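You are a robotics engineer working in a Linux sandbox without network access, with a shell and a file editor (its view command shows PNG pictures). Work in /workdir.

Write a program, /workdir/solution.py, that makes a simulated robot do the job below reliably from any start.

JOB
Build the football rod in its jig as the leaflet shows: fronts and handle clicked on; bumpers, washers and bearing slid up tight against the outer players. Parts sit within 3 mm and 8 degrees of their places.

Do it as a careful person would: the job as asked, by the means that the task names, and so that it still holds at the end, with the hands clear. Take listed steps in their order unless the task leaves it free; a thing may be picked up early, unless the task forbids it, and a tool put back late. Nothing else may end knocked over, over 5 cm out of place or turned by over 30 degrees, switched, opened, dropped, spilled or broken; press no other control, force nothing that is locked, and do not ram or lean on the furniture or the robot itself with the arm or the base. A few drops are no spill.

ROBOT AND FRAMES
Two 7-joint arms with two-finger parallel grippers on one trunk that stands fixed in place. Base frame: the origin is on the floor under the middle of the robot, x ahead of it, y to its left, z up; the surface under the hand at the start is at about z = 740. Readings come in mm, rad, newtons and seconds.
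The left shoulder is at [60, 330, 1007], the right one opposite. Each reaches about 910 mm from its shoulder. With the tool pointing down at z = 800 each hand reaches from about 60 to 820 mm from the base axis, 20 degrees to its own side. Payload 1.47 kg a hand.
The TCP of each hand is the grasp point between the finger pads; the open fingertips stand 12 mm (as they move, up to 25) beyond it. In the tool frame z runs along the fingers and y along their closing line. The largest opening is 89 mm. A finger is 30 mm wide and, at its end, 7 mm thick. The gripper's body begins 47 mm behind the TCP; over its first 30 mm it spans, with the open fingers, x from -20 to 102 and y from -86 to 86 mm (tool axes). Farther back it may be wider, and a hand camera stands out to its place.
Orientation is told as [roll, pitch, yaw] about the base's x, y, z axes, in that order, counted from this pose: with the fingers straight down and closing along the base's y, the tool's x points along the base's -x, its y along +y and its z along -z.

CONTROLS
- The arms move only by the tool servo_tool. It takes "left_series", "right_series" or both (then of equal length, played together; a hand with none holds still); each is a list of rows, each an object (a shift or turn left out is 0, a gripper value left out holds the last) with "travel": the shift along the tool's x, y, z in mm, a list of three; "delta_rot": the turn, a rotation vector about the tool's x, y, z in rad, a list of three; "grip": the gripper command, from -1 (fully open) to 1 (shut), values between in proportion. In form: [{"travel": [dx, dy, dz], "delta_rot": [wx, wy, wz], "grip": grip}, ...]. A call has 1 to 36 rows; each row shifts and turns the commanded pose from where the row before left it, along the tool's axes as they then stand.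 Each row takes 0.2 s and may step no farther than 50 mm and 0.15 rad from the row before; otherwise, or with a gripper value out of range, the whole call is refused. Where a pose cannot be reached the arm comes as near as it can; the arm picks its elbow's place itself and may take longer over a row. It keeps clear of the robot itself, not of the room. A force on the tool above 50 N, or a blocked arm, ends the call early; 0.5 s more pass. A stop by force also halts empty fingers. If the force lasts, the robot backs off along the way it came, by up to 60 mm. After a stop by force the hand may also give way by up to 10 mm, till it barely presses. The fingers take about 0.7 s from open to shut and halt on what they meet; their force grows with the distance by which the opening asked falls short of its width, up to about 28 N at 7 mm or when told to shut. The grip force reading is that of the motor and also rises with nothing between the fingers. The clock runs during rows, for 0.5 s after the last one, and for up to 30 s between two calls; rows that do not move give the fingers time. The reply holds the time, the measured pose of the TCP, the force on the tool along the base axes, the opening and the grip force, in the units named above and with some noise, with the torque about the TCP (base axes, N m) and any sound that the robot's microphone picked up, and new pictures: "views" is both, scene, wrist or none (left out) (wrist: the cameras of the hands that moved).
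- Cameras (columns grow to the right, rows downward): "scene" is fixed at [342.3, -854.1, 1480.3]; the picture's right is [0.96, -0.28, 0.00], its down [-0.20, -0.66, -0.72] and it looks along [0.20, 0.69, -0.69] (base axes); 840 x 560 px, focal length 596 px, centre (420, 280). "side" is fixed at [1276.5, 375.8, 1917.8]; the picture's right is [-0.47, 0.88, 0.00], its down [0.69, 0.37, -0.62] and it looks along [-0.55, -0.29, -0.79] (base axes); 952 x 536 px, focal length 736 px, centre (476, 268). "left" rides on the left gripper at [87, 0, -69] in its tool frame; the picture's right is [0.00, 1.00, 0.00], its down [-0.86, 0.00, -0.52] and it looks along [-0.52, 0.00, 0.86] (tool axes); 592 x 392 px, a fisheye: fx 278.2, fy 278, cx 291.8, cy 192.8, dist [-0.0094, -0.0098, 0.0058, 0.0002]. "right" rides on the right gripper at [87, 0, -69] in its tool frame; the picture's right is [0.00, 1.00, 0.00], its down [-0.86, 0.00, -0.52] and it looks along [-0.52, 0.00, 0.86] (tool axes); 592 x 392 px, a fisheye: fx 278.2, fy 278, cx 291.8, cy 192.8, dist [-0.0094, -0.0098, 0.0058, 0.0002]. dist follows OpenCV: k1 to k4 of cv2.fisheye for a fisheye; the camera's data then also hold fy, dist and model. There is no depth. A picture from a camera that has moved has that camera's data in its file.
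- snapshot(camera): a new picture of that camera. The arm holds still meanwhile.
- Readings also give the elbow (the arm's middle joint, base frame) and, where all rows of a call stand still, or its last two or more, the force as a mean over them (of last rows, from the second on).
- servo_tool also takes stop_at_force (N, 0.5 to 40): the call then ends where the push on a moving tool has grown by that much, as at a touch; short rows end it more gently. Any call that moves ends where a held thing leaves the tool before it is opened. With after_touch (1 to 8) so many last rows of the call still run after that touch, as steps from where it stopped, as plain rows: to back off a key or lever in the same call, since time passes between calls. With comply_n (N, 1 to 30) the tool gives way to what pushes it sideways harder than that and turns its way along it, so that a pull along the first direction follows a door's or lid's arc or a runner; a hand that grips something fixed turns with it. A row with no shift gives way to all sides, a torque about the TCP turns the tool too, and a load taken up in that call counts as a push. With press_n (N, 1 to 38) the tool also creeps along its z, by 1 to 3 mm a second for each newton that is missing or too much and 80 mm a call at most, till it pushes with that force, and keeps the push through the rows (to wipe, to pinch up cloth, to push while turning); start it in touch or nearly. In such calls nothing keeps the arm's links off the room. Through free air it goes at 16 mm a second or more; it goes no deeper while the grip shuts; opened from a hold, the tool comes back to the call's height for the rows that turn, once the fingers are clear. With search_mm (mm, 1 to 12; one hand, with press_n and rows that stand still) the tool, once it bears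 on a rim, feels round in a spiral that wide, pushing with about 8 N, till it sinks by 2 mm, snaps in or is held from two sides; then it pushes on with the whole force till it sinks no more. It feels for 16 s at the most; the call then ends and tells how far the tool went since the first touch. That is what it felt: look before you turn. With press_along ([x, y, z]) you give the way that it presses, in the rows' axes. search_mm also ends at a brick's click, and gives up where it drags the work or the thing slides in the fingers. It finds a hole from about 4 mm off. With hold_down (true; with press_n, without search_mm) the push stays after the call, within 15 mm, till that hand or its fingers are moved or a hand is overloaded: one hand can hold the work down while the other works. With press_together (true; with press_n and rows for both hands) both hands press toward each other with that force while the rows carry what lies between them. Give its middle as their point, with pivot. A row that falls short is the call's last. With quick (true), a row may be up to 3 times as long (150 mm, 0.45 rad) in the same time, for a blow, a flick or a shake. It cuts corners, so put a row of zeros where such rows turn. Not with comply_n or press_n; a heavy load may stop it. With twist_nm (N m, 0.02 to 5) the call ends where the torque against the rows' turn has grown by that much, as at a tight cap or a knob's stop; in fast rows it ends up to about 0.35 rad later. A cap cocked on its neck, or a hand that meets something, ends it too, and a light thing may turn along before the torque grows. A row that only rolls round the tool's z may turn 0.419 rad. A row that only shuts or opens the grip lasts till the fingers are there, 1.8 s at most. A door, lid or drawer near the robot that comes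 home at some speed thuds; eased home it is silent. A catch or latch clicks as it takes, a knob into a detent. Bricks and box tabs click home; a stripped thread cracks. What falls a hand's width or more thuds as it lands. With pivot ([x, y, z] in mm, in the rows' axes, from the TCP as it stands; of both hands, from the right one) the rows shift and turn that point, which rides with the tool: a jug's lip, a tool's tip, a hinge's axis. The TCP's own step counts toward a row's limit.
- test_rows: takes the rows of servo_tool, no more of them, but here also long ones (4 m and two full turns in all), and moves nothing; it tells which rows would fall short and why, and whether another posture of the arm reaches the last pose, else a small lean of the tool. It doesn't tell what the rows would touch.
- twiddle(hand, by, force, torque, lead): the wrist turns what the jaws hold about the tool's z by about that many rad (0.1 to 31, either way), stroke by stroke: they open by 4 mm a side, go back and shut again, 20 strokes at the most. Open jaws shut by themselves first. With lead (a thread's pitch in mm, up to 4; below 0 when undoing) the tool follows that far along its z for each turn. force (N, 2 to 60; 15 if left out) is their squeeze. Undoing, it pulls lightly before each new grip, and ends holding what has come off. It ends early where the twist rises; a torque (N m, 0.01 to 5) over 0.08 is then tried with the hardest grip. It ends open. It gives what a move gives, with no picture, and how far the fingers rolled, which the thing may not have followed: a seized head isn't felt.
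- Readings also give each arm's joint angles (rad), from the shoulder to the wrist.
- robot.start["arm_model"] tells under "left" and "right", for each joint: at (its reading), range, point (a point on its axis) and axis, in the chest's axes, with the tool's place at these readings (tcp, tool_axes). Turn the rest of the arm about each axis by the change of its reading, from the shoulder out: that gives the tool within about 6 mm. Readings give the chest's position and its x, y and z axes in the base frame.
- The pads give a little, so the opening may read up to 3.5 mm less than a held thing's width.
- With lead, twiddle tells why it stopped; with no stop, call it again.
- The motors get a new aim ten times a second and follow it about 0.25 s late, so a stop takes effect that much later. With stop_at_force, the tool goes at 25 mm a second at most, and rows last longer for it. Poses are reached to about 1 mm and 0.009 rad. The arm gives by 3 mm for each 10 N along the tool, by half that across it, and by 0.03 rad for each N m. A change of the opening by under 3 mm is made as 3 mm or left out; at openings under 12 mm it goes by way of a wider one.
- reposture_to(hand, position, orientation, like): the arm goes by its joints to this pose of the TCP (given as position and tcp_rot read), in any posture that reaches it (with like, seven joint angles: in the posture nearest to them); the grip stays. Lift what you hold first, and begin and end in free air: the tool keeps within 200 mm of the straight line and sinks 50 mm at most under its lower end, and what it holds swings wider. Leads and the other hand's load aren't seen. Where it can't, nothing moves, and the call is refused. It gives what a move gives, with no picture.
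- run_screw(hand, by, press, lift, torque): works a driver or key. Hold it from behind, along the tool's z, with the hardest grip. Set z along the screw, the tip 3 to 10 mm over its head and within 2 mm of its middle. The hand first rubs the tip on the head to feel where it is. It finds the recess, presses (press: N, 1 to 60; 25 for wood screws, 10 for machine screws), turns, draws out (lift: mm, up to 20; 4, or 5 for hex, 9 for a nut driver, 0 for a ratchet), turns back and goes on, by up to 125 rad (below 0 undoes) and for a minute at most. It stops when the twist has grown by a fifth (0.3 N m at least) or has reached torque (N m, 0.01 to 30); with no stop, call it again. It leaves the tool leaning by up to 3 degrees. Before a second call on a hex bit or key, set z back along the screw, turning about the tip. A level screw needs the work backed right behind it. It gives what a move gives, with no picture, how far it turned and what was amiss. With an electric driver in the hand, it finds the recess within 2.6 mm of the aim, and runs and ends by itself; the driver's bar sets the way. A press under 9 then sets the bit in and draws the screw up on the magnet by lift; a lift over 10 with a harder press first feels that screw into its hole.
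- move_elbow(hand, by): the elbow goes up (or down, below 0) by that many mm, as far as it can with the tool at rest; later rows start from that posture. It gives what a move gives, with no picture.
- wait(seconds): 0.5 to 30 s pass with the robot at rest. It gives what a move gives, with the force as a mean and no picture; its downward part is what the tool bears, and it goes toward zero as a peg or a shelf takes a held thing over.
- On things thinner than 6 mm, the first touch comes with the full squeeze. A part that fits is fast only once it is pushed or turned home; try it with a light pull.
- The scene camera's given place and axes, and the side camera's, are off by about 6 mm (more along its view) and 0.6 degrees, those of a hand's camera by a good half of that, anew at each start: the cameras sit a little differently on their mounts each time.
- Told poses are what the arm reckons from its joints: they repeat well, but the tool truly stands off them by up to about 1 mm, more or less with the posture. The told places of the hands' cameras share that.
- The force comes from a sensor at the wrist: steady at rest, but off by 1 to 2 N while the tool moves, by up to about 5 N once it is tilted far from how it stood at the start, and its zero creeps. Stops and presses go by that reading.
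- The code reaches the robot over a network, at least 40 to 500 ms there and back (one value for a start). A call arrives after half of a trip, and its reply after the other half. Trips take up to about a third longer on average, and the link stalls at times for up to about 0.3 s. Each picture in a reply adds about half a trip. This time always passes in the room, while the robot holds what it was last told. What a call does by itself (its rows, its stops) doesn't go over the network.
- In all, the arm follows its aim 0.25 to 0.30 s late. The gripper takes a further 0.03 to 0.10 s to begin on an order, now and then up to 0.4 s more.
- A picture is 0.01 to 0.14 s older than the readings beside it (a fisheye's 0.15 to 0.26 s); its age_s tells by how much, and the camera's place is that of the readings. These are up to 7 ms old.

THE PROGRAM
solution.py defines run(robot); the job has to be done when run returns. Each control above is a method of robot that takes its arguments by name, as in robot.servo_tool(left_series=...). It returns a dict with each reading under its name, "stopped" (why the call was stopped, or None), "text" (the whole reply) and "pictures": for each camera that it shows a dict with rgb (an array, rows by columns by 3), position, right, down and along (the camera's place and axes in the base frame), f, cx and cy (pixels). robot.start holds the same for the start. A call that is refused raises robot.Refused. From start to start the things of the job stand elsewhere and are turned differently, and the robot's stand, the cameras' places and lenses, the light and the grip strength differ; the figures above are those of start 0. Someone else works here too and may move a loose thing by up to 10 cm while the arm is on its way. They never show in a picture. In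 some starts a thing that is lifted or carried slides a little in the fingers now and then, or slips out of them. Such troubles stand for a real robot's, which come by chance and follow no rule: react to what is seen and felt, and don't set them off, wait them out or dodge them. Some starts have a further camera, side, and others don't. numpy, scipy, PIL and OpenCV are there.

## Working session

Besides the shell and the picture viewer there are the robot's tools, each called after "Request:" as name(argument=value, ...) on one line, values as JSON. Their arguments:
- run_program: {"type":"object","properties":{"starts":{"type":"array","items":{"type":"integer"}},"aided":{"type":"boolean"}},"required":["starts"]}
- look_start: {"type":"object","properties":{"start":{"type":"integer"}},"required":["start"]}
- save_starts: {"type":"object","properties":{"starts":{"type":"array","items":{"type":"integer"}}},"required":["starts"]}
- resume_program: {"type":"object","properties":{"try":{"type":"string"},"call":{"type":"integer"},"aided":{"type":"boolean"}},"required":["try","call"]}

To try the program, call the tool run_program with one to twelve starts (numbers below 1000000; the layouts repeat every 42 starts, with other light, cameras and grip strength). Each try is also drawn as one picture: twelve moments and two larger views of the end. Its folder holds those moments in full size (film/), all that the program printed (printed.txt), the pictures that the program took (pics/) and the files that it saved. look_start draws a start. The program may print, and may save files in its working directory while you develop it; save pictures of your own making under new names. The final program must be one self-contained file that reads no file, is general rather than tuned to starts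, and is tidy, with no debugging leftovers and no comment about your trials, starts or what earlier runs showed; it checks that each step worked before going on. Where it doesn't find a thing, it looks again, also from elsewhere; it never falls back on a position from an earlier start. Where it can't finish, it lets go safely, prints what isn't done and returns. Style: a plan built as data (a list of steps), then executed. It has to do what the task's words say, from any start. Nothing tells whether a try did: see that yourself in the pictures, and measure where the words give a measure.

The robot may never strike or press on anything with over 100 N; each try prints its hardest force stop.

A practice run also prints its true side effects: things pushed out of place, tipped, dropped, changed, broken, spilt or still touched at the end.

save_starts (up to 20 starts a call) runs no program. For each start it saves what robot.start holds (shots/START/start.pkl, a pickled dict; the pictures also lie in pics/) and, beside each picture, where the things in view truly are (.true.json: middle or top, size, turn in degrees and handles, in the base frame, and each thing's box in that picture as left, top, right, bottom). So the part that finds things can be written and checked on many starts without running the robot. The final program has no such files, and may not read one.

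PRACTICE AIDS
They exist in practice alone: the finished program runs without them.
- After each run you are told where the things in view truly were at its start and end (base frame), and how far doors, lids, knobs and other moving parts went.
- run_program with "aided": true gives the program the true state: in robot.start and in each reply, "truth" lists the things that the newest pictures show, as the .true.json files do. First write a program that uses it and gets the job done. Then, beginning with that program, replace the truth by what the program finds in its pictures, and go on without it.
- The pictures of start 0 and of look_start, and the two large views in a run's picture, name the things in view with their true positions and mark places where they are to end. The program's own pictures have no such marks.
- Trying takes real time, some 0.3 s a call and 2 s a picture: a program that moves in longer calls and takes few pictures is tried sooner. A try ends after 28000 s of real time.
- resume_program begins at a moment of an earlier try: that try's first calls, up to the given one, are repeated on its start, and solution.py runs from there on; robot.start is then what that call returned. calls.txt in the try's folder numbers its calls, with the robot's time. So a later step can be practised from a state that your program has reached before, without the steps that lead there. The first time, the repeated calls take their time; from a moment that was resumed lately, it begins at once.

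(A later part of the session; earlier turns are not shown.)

```bash
cd /workdir && wc -l src/*.py && cat src/10_geometry.py src/15_things.py
```

```text
  171 src/10_geometry.py
  116 src/15_things.py
  270 src/20_vision.py
  212 src/30_hands.py
  371 src/40_bench.py
  280 src/50_grasps.py
  325 src/60_steps.py
   74 src/70_plan.py
 1819 total
"""Builds the three-man football rod in its jig."""
import time
from collections import namedtuple
from contextlib import suppress
from functools import lru_cache
from itertools import product

import cv2
import numpy as np
from scipy.sparse import csr_matrix
from scipy.sparse.csgraph import dijkstra
from scipy.spatial import ConvexHull
from scipy.spatial.transform import Rotation

# ---------------------------------------------------------------- poses

X, Y, Z = np.eye(3)
TOOL_DOWN = np.diag([-1.0, 1.0, -1.0, 1.0])


def unit(v):
    return v / np.maximum(np.linalg.norm(v, axis=-1, keepdims=True), 1e-9)


def wrap(angle):
    return (angle + np.pi) % (2 * np.pi) - np.pi


def pose(shift=(0, 0, 0), turn=(0, 0, 0)):
    """A 4 x 4 pose from a shift and a rotation vector."""
    T = np.eye(4)
    T[:3, :3] = cv2.Rodrigues(np.array(turn, float))[0]
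    T[:3, 3] = shift
    return T


def flat_pose(x, y, z, yaw):
    return pose((x, y, z), (0, 0, yaw))


def inverse(T):
    U = np.eye(4)
    U[:3, :3] = T[:3, :3].T
    U[:3, 3] = -T[:3, :3].T @ T[:3, 3]
    return U


def apply(T, points):
    return np.asarray(points, float) @ T[:3, :3].T + T[:3, 3]


def shifted(T, by):
    """The pose moved by a vector of the base frame."""
    return pose(by) @ T


def turn_of(T):
    return Rotation.from_matrix(T[:3, :3]).as_rotvec()


def yaw_of(T):
    return np.arctan2(T[1, 0], T[0, 0])


def distance(A, B):
    return np.linalg.norm(A[:3, 3] - B[:3, 3])


def angle_between(A, B):
    return np.linalg.norm(turn_of(inverse(A) @ B))


def backed(T, by):
    """The tool pose drawn back along its fingers."""
    return T @ pose((0, 0, -by))


def heading(angle):
    return np.array([np.cos(angle), np.sin(angle), 0.0])


# ---------------------------------------------------------------- shapes

class Solid:
    """A convex piece of a thing. One without a colour only hides others."""

    def __init__(self, points, colour=None):
        hull = ConvexHull(points)
        self.colour = colour
        self.points = hull.points[hull.vertices]
        self.planes = np.unique(hull.equations.round(6), axis=0)
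        ends, normals = [], []
        for face, others in enumerate(hull.neighbors):
            for corner, other in enumerate(others):
                pair = hull.equations[[face, other], :3]
                if other > face and pair[0] @ pair[1] < 0.99999:
                    ends.append(hull.points[np.delete(hull.simplices[face], corner)])
                    normals.append(pair)
        self.ends, self.normals = np.array(ends), np.array(normals)

    def outline(self, eye, spacing):
        """Points on the outline as seen from eye, with tangents and outward normals."""
        facing = np.einsum("eki,ei->ek", self.normals, eye - self.ends[:, 0]) > 0
        rim = facing[:, 0] != facing[:, 1]
        a, b = self.ends[rim, 0], self.ends[rim, 1]
        sight = unit((a + b) / 2 - eye)
        length = np.linalg.norm(np.cross(b - a, sight), axis=1)
        total = np.cumsum(length)
        at = np.arange(spacing / 2, length.sum(), spacing)
        edge = np.searchsorted(total, at)
        points = b[edge] + (a - b)[edge] * ((total[edge] - at) / length[edge])[:, None]
        tangents = unit(b - a)[edge]
        normals = unit(np.cross(tangents, points - eye))
        normals *= np.sign(np.sum(normals * self.normals[rim].sum(1)[edge], 1))[:, None]
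        return points, tangents, normals

    def entry(self, eye, points):
        """Where the rays from eye through the points enter (1 is at the point; inf is a miss)."""
        rate = (points - eye) @ self.planes[:, :3].T
        rate[np.abs(rate) < 1e-9] = 1e-9
        t = -(self.planes[:, :3] @ eye + self.planes[:, 3]) / rate
        enter = np.where(rate < 0, t, 0).max(1)
        leave = np.where(rate > 0, t, np.inf).min(1)
        return np.where(enter < leave, enter, np.inf)


def corners(xs, ys, zs):
    return np.array([(x, y, z) for x in xs for y in ys for z in zs], float)


def block(xs, ys, zs, colour=None):
    return Solid(corners(xs, ys, zs), colour)


def pillow(xs, half_width, zs, radius, colour):
    """A block with rounded edges and corners."""
    angles = np.linspace(0, np.pi / 2, 4)
    cuts = [radius * (1 - np.array([np.cos(a) * np.cos(b), np.sin(a) * np.cos(b), np.sin(b)])) for a in angles for b in angles]
    return Solid(np.vstack([corners((xs[0] + x, xs[1] - x), (y - half_width, half_width - y), (zs[0] + z, zs[1] - z))
                            for x, y, z in cuts]), colour)


def lathe(profile, colour=None, sides=32):
    """A round piece about the y axis; the profile is (y, radius)."""
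    a = np.arange(sides) * 2 * np.pi / sides
    return Solid(np.vstack([np.c_[r * np.cos(a), np.full(sides, y), r * np.sin(a)] for y, r in profile]), colour)


def box(xs, ys, zs):
    """A box as a matrix of half edges and middle, so that a pose can be multiplied onto it."""
    spans = np.array([xs, ys, zs], float)
    B = np.diag([*np.abs(np.diff(spans)[:, 0]) / 2, 1.0])
    B[:3, 3] = spans.mean(1)
    return B


def box_corners(boxes):
    return np.vstack([apply(B, corners((-1, 1), (-1, 1), (-1, 1))) for B in boxes])


def clearance(boxes, others, far=40.0):
    """The smallest gap between two sets of boxes (below 0 where they overlap), up to far."""
    apart = boxes[:, None, :3, 3] - others[None, :, :3, 3]
    spans = np.abs(boxes[:, None, :3, :3]).sum(-1) + np.abs(others[None, :, :3, :3]).sum(-1)
    i, j = np.nonzero(np.all(np.abs(apart) < spans + far, axis=-1))
    if not len(i):
        return far
    a, b = boxes[i, :3, :3].swapaxes(1, 2), others[j, :3, :3].swapaxes(1, 2)
    axes = unit(np.concatenate([a, b, np.cross(a[:, :, None], b[:, None]).reshape(-1, 9, 3)], axis=1))
    gaps = np.abs(axes @ apart[i, j, :, None])[..., 0] - np.abs(axes @ np.concatenate([a, b], 1).swapaxes(1, 2)).sum(-1)
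    return min(far, np.where(np.abs(axes).sum(-1) > 0.5, gaps, -np.inf).max(1).min())


# ---------------------------------------------------------------- the things of the job (mm)
# The jig's frame lies on the table under the middle nest: x toward the heads, y to the rod's short end.
# A player's frame lies under its middle, x toward the head. Round things have their axis along y.

TABLE = 740.0
PLATE = 12.0
BED = 42.0
RIM = 50.7
NESTS = (185.0, 0.0, -185.0)
HALF = 14.0
TORSO = 17.0
GROOVE = 13.6
ROD_RADIUS = 8.0
ROD_END = 370.0
ROD_SHIFT = -110.5
ROD_ON_REST = 32.0
SLEEVE = 60.0
RACK_FLOOR = 8.0


class Kind:
    """What a thing looks like (solids) and what room it takes (boxes)."""

    def __init__(self, name, solids, boxes, radius=None, half_length=None):
        self.name, self.solids, self.boxes = name, solids, np.array(boxes)
        self.radius, self.half_length = radius, half_length


def jig_kind():
    solids = [block((-78, 78), (-224, 224), (0, PLATE))]
    boxes = [box((-78, 78), (-224, 224), (0, PLATE))]
    for y in NESTS:
        for end, start in ((1, 38.3), (-1, 42.3)):
            walls = [((end * start, end * 68.7), (y + side * 11.8, y + side * 19.8), (BED, RIM)) for side in (-1, 1)]
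            walls.append(((end * 60.6, end * 68.7), (y - 13, y + 13), (BED, RIM)))
            post = ((end * start, end * 68.7), (y - 19.8, y + 19.8), (0, BED))
            solids += [block(*wall, "blue") for wall in walls] + [block(*post)]
            boxes += [box(*piece) for piece in walls + [post]]
        solids.append(block((-43, 39), (y - 14, y + 14), (0, BED)))
        boxes.append(box((-43, 39), (y - 14, y + 14), (0, BED)))
    return Kind("jig", solids, boxes)


def player_kind(name):
    """A back lies with its parting face up, a front with it down."""
    def height(h):
        return h if name == "front" else HALF - h

    pieces = [((-60, -45.9), 11.0, HALF, 2.5, "black"), ((-47.5, -26), 9.1, 8.6, 2.2, "orange"),
              ((-29.5, -8), 13.0, 13.0, 3.1, "white"), ((-9.6, 32.9), TORSO, HALF, 3.5, "orange")]
    solids = [pillow(xs, half, sorted((height(0), height(h))), r, colour) for xs, half, h, r, colour in pieces]
    boxes = [box(xs, (-half, half), (height(0), height(h))) for xs, half, h, _, _ in pieces]
    solids.append(Solid(np.array([(47.9 + 12 * np.cos(a) * np.cos(b), 11.8 * np.sin(a) * np.cos(b), height(1.2 + 12.8 * np.sin(b)))
                                  for a in np.arange(32) * np.pi / 16 for b in np.linspace(0, np.pi / 2, 7)]), "tan"))
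    solids.append(block((32.8, 39), (-5.9, 5.9), (height(0), height(3)), None if name == "front" else "tan"))
    solids.append(block((GROOVE - 8, GROOVE + 8), (-17.6, 17.6), (height(-0.2), height(6))))
    boxes.append(box((33, 60), (-11.8, 11.8), (0, HALF)))
    if name == "front":
        solids += [block((-5.2, 29.2), (side * 4.95, side * 9.05), (HALF - 1, HALF + 0.1), "white") for side in (-1, 1)]
    return Kind(name, solids, boxes)


def round_kind(name, profiles, colour, bore, bore_colour, open_ends=(-1, 1)):
    half = max(y for profile in profiles for y, _ in profile)
    radius = round(max(r for profile in profiles for _, r in profile))
    solids = [lathe(profile, colour) for profile in profiles]
    solids += [lathe([(end * half, bore), (end * (half + 0.1), bore)], bore_colour) for end in open_ends]
    return Kind(name, solids, round_boxes(radius, -half, half), radius, half)


def round_boxes(radius, start, end):
    wide, narrow = (-radius, radius), (-0.42 * radius, 0.42 * radius)
    return [pose(turn=(0, angle, 0)) @ box(wide, (start, end), narrow) for angle in np.arange(4) * np.pi / 4]


def spool(half, flange, radius, waist, chamfer):
    return [[(end * (half - flange), radius), (end * (half - chamfer), radius), (end * half, radius - chamfer)]
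            for end in (-1, 1)] + [[(1 - half, waist), (half - 1, waist)]]


JIG = jig_kind()
BACK, FRONT = player_kind("back"), player_kind("front")
BUMPER = round_kind("bumper", spool(12.5, 8, 14.9, 13.7, 1.4), "black", 8.7, None)
WASHER = round_kind("washer", [[(-2, 15.75), (2, 15.75)]], "metal", 9.1, "hole")
BEARING = round_kind("bearing", spool(16.5, 4.6, 18.7, 17.1, 0.5), "metal", 8.1, "hole")
HANDLE = round_kind("handle", [[(55, 14), (53, 16), (50, 16.2), (43, 15.3)],
                               [(46, 14.4), (20, 15.9), (-10, 15.9), (-38, 15.7), (-46, 15.1), (-52, 12.3), (-55, 4)]],
                    "brown", 7.9, "black", (1,))
ROD = Kind("rod", [lathe([(SLEEVE - ROD_END, 7.8), (ROD_END - 2.5, 7.8), (ROD_END, 6.2)], "metal"),
                   lathe([(2.5 - ROD_END, 8), (SLEEVE - ROD_END, 8)], "black"),
                   lathe([(-ROD_END, 6.2), (2.5 - ROD_END, 7.8)], "metal")],
           round_boxes(ROD_RADIUS, -ROD_END, ROD_END), ROD_RADIUS, ROD_END)
REST = Kind("rest", [block((-20, 20), (-250, 250), (0, 8), "wood")],
            [box((-20, 20), (-250, 250), (0, 8)), *(box((-20, 20), (y - 12, y + 12), (0, 33)) for y in (-230, 230))])
RACK = Kind("rack", [block((-20, 20), (-210, 210), (0, RACK_FLOOR), "wood")],
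            [box((-20, 20), (-210, 210), (0, RACK_FLOOR)), *(box((-18, 18), (y - 7.5, y + 7.5), (0, 18)) for y in (190, 25)),
             *(box((-17, 17), (y - half, y + half), (0, 13.5)) for y, half in ((140, 12), (75, 12), (-30, 16), (-145, 52)))])
LEAFLET = Kind("leaflet", [], [pose((36, 0, 0), (0, 0.66, 0)) @ box((0, 40), (-240, 240), (z, z + 34)) for z in range(0, 340, 34)])
TABLE_BOX = box((0, 1200), (-900, 900), (TABLE - 100, TABLE))
RACK_SEATS = [(kind, pose((0, y, RACK_FLOOR + kind.radius)))
              for kind, y in ((WASHER, 190), (BUMPER, 140), (BUMPER, 75), (WASHER, 25), (BEARING, -30), (HANDLE, -145))]
ROD_IN_JIG = pose((GROOVE, ROD_SHIFT, BED + HALF))
HOLES = [y - ROD_SHIFT for y in NESTS]


def composite(parts):
    """The solids of several (kind, pose) as those of one thing."""
    return [Solid(apply(T, solid.points), solid.colour) for kind, T in parts for solid in kind.solids]


FULL_RACK = composite([(RACK, np.eye(4)), *RACK_SEATS])
ROD_WITH_REST = composite([(REST, pose((0, 0, -ROD_ON_REST))), (ROD, np.eye(4))])
SLEEVE_END = [lathe([(2.5 - SLEEVE / 2, 8), (SLEEVE / 2, 8)], "black"), lathe([(SLEEVE / 2, 7.8), (SLEEVE, 7.8)], "metal"),
              lathe([(SLEEVE, 7.8), (ROD_END, 7.8)])]
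```

```bash
cd /workdir && cat src/20_vision.py
```

```text
# ---------------------------------------------------------------- pictures

def white_balance(picture):
    """The colour of the picture's nearly neutral parts, which are mostly the table."""
    rgb = np.asarray(picture["rgb"], np.float32)[::4, ::4].reshape(-1, 3)
    neutral = rgb[(rgb.min(1) > 15) & (rgb.max(1) < 245) & (rgb[:, 0] < 1.6 * rgb[:, 2]) & (rgb[:, 0] > 0.8 * rgb[:, 2])]
    return np.median(neutral / neutral.mean(1, keepdims=True), axis=0) if len(neutral) else np.ones(3, np.float32)


class View:
    """A picture with its lens, the pose of its camera and the boxes of the robot that hide parts of it."""

    def __init__(self, picture, balance, mount=np.eye(4), blockers=()):
        self.rgb = cv2.GaussianBlur(np.asarray(picture["rgb"], np.float32) / balance, (0, 0), 0.7)
        self.focal = np.array([picture["f"], picture.get("fy", picture["f"])])
        self.centre = np.array([picture["cx"], picture["cy"]])
        self.dist = picture["dist"] if picture.get("model") == "fisheye" else None
        turn = Rotation.from_matrix(np.c_[picture["right"], picture["down"], picture["along"]])
        self.told = pose(picture["position"], turn.as_rotvec())
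        self.pose = self.told @ mount
        self.blockers = list(blockers)

    @property
    def eye(self):
        return self.pose[:3, 3]

    def lens(self, q):
        """Pixels of points in the camera's frame."""
        if self.dist is None:
            return self.centre + self.focal * q[..., :2] / np.maximum(q[..., 2:], 1.0)
        r = np.maximum(np.hypot(q[..., 0], q[..., 1]), 1e-9)
        angle = np.arctan2(r, q[..., 2])
        bend = 1 + sum(k * angle ** (2 * i + 2) for i, k in enumerate(self.dist))
        return self.centre + self.focal * q[..., :2] * (angle * bend / r)[..., None]

    def pixels(self, points):
        return self.lens(apply(inverse(self.pose), points))

    def shows(self, pixels, margin=2):
        size = np.array(self.rgb.shape[1::-1])
        inside = np.all((pixels > margin) & (pixels < size - 1 - margin), axis=-1)
        if self.dist is not None:
            inside &= np.linalg.norm((pixels - self.centre) / self.focal, axis=-1) < 1.03 - margin / self.focal[0]
        return inside

    def sample(self, pixels):
        grid = np.asarray(pixels, np.float32).reshape(len(pixels), -1, 2)
        colours = cv2.remap(self.rgb, grid, None, cv2.INTER_CUBIC, borderMode=cv2.BORDER_REPLICATE)
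        return np.maximum(colours, 0).reshape(np.shape(pixels)[:-1] + (3,))

    def hidden(self, points, others=()):
        """Which points of the base frame lie behind the robot's boxes or the other boxes."""
        boxes = np.array([*self.blockers, *others]).reshape(-1, 4, 4)
        back = np.linalg.inv(boxes)
        eye = (back[:, :3, :3] @ self.eye + back[:, :3, 3])[:, None]
        rate = (points - self.eye) @ back[:, :3, :3].swapaxes(1, 2) + 1e-12
        near, far = (-np.sign(rate) - eye) / rate, (np.sign(rate) - eye) / rate
        return np.any((near.max(-1) < np.minimum(far.min(-1), 1)) & (near.max(-1) > 0), axis=0)


def likeness(rgb, colour):
    """A number that is higher on the named colour than on what lies round it."""
    r, g, b = np.moveaxis(rgb, -1, 0)
    total = r + g + b + 25
    light, red, yellow = np.log(total), (r - g) / total, (g - b) / total
    warmth = red + yellow
    return {"blue": lambda: -3 * warmth,
            "orange": lambda: 3 * red,
            "tan": lambda: 0.4 * light - 5 * np.abs(warmth - 0.12),
            "wood": lambda: -4 * np.abs(warmth - 0.17),
            "brown": lambda: -9 * np.hypot(red - 0.115, yellow - 0.07),
            "white": lambda: light - 3 * np.abs(warmth),
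            "black": lambda: -light - 2 * np.abs(warmth),
            "light": lambda: light,
            "warm": lambda: 4 * warmth}[colour]()


def contrast(inside, outside, colour):
    """How much an edge looks like the border of that colour. Metal and holes show any change."""
    if colour in ("metal", "hole"):
        return np.hypot(contrast(inside, outside, "light"), contrast(inside, outside, "warm"))
    return likeness(inside, colour) - likeness(outside, colour)


def model_edges(view, solids, T, others=(), spacing=3.0):
    """Visible outline points of a model at pose T, in the model's frame, with tangents, normals and colours."""
    eye = apply(inverse(T), view.eye)
    found = []
    for solid in solids:
        if solid.colour:
            per_pixel = np.linalg.norm(np.clip(eye, solid.points.min(0), solid.points.max(0)) - eye) / view.focal[0]
            points, tangents, normals = solid.outline(eye, spacing * per_pixel)
            found.append((points, tangents, normals, np.full(len(points), solid.colour, object)))
    points, tangents, normals, colours = (np.concatenate(part) for part in zip(*found))
    keep = view.shows(view.pixels(apply(T, points)), 4)
    points, tangents, normals, colours = points[keep], tangents[keep], normals[keep], colours[keep]
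    reach = np.linalg.norm(points - eye, axis=1)
    probes = points + np.array([-1.5, -0.3, 0.3, 2.0])[:, None, None] * normals * (reach / view.focal[0])[:, None]
    entries = np.array([solid.entry(eye, probes.reshape(-1, 3)) for solid in solids]).reshape(len(solids), 4, -1)
    depth = (entries.min(0) - 1) * reach
    same = np.isfinite(depth) & (np.array([solid.colour for solid in solids], object)[entries.argmin(0)] == colours)
    keep = same[:2].all(0) & (~same[2:] & (depth[2:] > -3)).all(0)
    keep &= ~view.hidden(apply(T, probes[::3].reshape(-1, 3)), others).reshape(2, -1).any(0)
    return points[keep], tangents[keep], normals[keep], colours[keep]


def match_edges(view, edges, T, radius):
    """Looks across each outline point for its edge: model points, pixels, normals and weights."""
    points, tangents, normals, colours = edges
    at = view.pixels(apply(T, points))
    along = unit(view.pixels(apply(T, points + 0.1 * tangents)) - at)
    across = along[:, ::-1] * (1, -1)
    across *= np.sign(np.sum(across * (view.pixels(apply(T, points + 0.1 * normals)) - at), 1))[:, None]
    offsets = np.arange(-radius - 2, radius + 2.01, 0.5)
    line = at[:, None] + offsets[:, None] * across[:, None]
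    rgb = sum(view.sample(line + side * along[:, None]) for side in (-1, 0, 1)) / 3
    drop = np.zeros((len(points), len(offsets) - 6))
    for colour in set(colours):
        drop[colours == colour] = np.clip(contrast(rgb[colours == colour, :-6], rgb[colours == colour, 6:], colour), 0, 1)
    slope = np.linalg.norm(rgb[:, 2:-4] - rgb[:, 4:-2], axis=-1)
    offsets = offsets[3:-3]
    peak = (slope[:, 1:-1] >= slope[:, :-2]) & (slope[:, 1:-1] > slope[:, 2:])
    score = peak * (drop * np.sqrt(slope))[:, 1:-1] * np.exp(-0.7 * (offsets[1:-1] / radius) ** 2)
    best, rows = score.argmax(1) + 1, np.arange(len(points))
    before, top, after = (slope[rows, best + i] for i in (-1, 0, 1))
    offset = offsets[best] + np.clip(0.25 * (after - before) / np.maximum(2 * top - before - after, 1e-6), -0.3, 0.3)
    weight = np.clip((drop[rows, best] - 0.06) / 0.3, 0, 1) * np.clip(top / 5, 0, 1) * (score.max(1) > 0)
    return points, at + offset[:, None] * across, across, weight


class Fit:
    """Fits a model's outline to pictures.

    place(x, view) gives the model's pose in the camera's frame for the parameters x, which start
    at zero and are expected within sigma. agreement is the share of the outline that was found."""

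    def __init__(self, views, solids, place, sigma, radii=(8, 5, 3, 2), others=()):
        sigma = np.asarray(sigma, float)
        x = np.zeros(len(sigma))
        self.x, self.agreement, self.count = x, 0.0, 0
        for radius in radii:
            matches = []
            for view in views:
                T = view.pose @ place(x, view)
                edges = model_edges(view, solids, T, others)
                if len(edges[0]):
                    matches.append((view, *match_edges(view, edges, T, radius)))
            if not matches:
                return
            weight = np.concatenate([match[4] for match in matches])

            def misses(x):
                return np.concatenate([np.sum((view.lens(apply(place(x, view), points)) - pixels) * across, 1)
                                       for view, points, pixels, across, _ in matches])

            miss = misses(x)
            slopes = np.array([(misses(x + 1e-3 * s) - miss) * 1e3 for s in np.diag(sigma)]).T
            for scale in radius * np.array([0.6, 0.4, 0.25, 0.25]):
                w = 0.5 * weight / (1 + (miss / scale) ** 2) ** 2
                normal = slopes.T @ (w[:, None] * slopes) + np.eye(len(x))
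                x = x - sigma * np.linalg.solve(normal, slopes.T @ (w * miss) + x / sigma)
                miss = misses(x)
        self.matches, self.miss = matches, miss
        self.x, self.count = x, len(weight)
        self.agreement = float(np.sum((weight > 0.2) & (np.abs(miss) < 1.2)) / max(len(weight), 25))


def fit_pose(views, solids, T, sigma, radii=(8, 5, 3, 2), others=(), frame=None):
    """Fits a model near the pose T. sigma holds shifts along and turns about the axes of frame (or of T)."""
    middle = T if frame is None else frame
    local = inverse(middle) @ T
    fit = Fit(views, solids, lambda x, view: inverse(view.pose) @ middle @ pose(x[:3], x[3:]) @ local,
              np.maximum(sigma, 1e-6), radii, others)
    fit.pose = middle @ pose(fit.x[:3], fit.x[3:]) @ local
    return fit


def best_fit(views, solids, starts, *arguments):
    """The best of the fits from several poses."""
    return max((fit_pose(views, solids, T, *arguments) for T in starts), key=lambda fit: fit.agreement)


class Scan:
    """Searches a picture for a model's outline on a map of the level at the given height.

    What lies behind the masks (boxes) counts as unseen."""

    PITCH, CELL, WAYS = 1.5, 48, 16

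    def __init__(self, view, middle, reach, height, size, masks=()):
        self.view, self.height, self.maps = view, height, {}
        self.border = int(1.3 * size / self.PITCH) + 30
        self.cells = np.ceil(2 * np.array(reach) / self.PITCH / self.CELL).astype(int)
        shape = self.cells * self.CELL + 2 * self.border
        self.origin = np.array(middle[:2]) - shape * self.PITCH / 2
        grid = np.moveaxis(np.indices(shape), 0, -1) * self.PITCH + self.origin
        pixels = view.pixels(np.dstack([grid, np.full(shape, height)]))
        self.rgb, self.seen = cv2.GaussianBlur(view.sample(pixels), (0, 0), 0.6), view.shows(pixels).astype(np.uint8)
        for mask in (*masks, *view.blockers):
            points = box_corners([mask])
            if points[:, 2].max() < view.eye[2] - 10:
                cv2.fillConvexPoly(self.seen, cv2.convexHull(self.on_map(points)[:, ::-1].astype(np.int32)), 0)

    def edge_map(self, colour, way):
        if (colour, way) not in self.maps:
            step = 1.6 * np.array([np.sin(2 * np.pi * way / self.WAYS), np.cos(2 * np.pi * way / self.WAYS)])
            outside, inside = (cv2.warpAffine(self.rgb, np.c_[np.eye(2), s], self.rgb.shape[1::-1]) for s in (-step, step))
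            strength = np.clip((contrast(inside, outside, colour) - 0.05) / 0.25, 0, 1).astype(np.float32) * self.seen
            self.maps[colour, way] = cv2.GaussianBlur(cv2.dilate(strength, np.ones((2, 2))), (0, 0), 0.8).astype(np.float16)
        return self.maps[colour, way]

    def on_map(self, points):
        eye = self.view.eye
        level = eye + (points - eye) * ((self.height - eye[2]) / (points[:, 2] - eye[2]))[:, None]
        return (level[:, :2] - self.origin) / self.PITCH

    def run(self, solids, stances, colour=None):
        """The best (score, pose) of each cell. Stances are poses over the origin; cells without the colour are left out."""
        found, half = [], self.CELL // 2
        for cell in np.ndindex(*self.cells):
            i, j = self.border + half + self.CELL * np.array(cell)
            window = np.s_[i - half - 6:i + half + 6, j - half - 6:j + half + 6]
            if np.sum(self.seen[window] * (likeness(self.rgb[window], colour) > 0.5 if colour else 1)) >= 25:
                place = (*(self.origin + self.PITCH * np.array([i, j])), 0)
                found.append(max((self.try_stance(solids, shifted(T, place)) for T in stances), key=lambda result: result[0]))
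        return sorted(found, key=lambda result: -result[0])

    def try_stance(self, solids, T):
        points, tangents, normals, colours = model_edges(self.view, solids, T, spacing=5.0)
        at = self.on_map(apply(T, points))
        across = (self.on_map(apply(T, points + tangents)) - at)[:, ::-1] * (1, -1)
        across *= np.sign(np.sum(across * (self.on_map(apply(T, points + normals)) - at), 1))[:, None]
        ways = np.round(np.arctan2(across[:, 1], across[:, 0]) * self.WAYS / (2 * np.pi)).astype(int) % self.WAYS
        total = np.zeros((self.CELL, self.CELL), np.float32)
        for (i, j), colour, way in zip(np.round(at).astype(int) - self.CELL // 2, colours, ways):
            window = self.edge_map(colour, way)[max(i, 0):i + self.CELL, max(j, 0):j + self.CELL]
            if window.shape == total.shape:
                total += window
        best = np.array(np.unravel_index(total.argmax(), total.shape)) - self.CELL // 2
        return total.max() / max(len(points) + 5, 20), shifted(T, (*(self.PITCH * best), 0))


def striped(view, T):
    """Whether the player at T shows the stripes of a front."""
    along, across = np.meshgrid(np.arange(-2, 27, 2.0), np.arange(-11, 11.1, 1.0))
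    chest = view.sample(view.pixels(apply(T, np.dstack([along, across, np.full_like(along, HALF)]))))
    orange = np.median(likeness(chest, "orange"), axis=1)
    return max(orange[:8].min(), orange[-8:].min()) < 0.55 * orange[9:14].mean()


def find_hole(view, rod, y, reach=10.0):
    """How clearly a hole shows near y on the rod, how far along from y it is, and how far it is rolled from the top.

    The reflections on the rod run along it, so only the rim of a hole changes the picture along the rod."""
    step, radius = 0.25, 2.7
    eye = apply(inverse(rod), view.eye)
    rolls = np.arctan2(eye[0], eye[2]) + np.arange(-1.2, 1.2, step / ROD_RADIUS)
    shifts = np.arange(-reach - 5, reach + 5, step)
    roll, shift = np.meshgrid(rolls, shifts)
    skin = view.sample(view.pixels(apply(rod, np.dstack([ROD_RADIUS * np.sin(roll), y + shift, ROD_RADIUS * np.cos(roll)]))))
    change = np.zeros(roll.shape, np.float32)
    change[2:-2] = np.tanh(contrast(skin[4:], skin[:-4], "metal") / 0.35)
    across, along = step * (np.indices((33, 33))[::-1] - 16)
    off = np.hypot(ROD_RADIUS * np.sin(across / ROD_RADIUS), along)
    rim = np.exp(-((off - radius) / 0.4) ** 2) * np.abs(along)
    score = cv2.filter2D(change - np.median(change, axis=0), -1, rim / rim.sum(), borderType=cv2.BORDER_CONSTANT)
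    i, j = np.unravel_index(score.argmax(), score.shape)
    return score[i, j], shifts[i], rolls[j]
```

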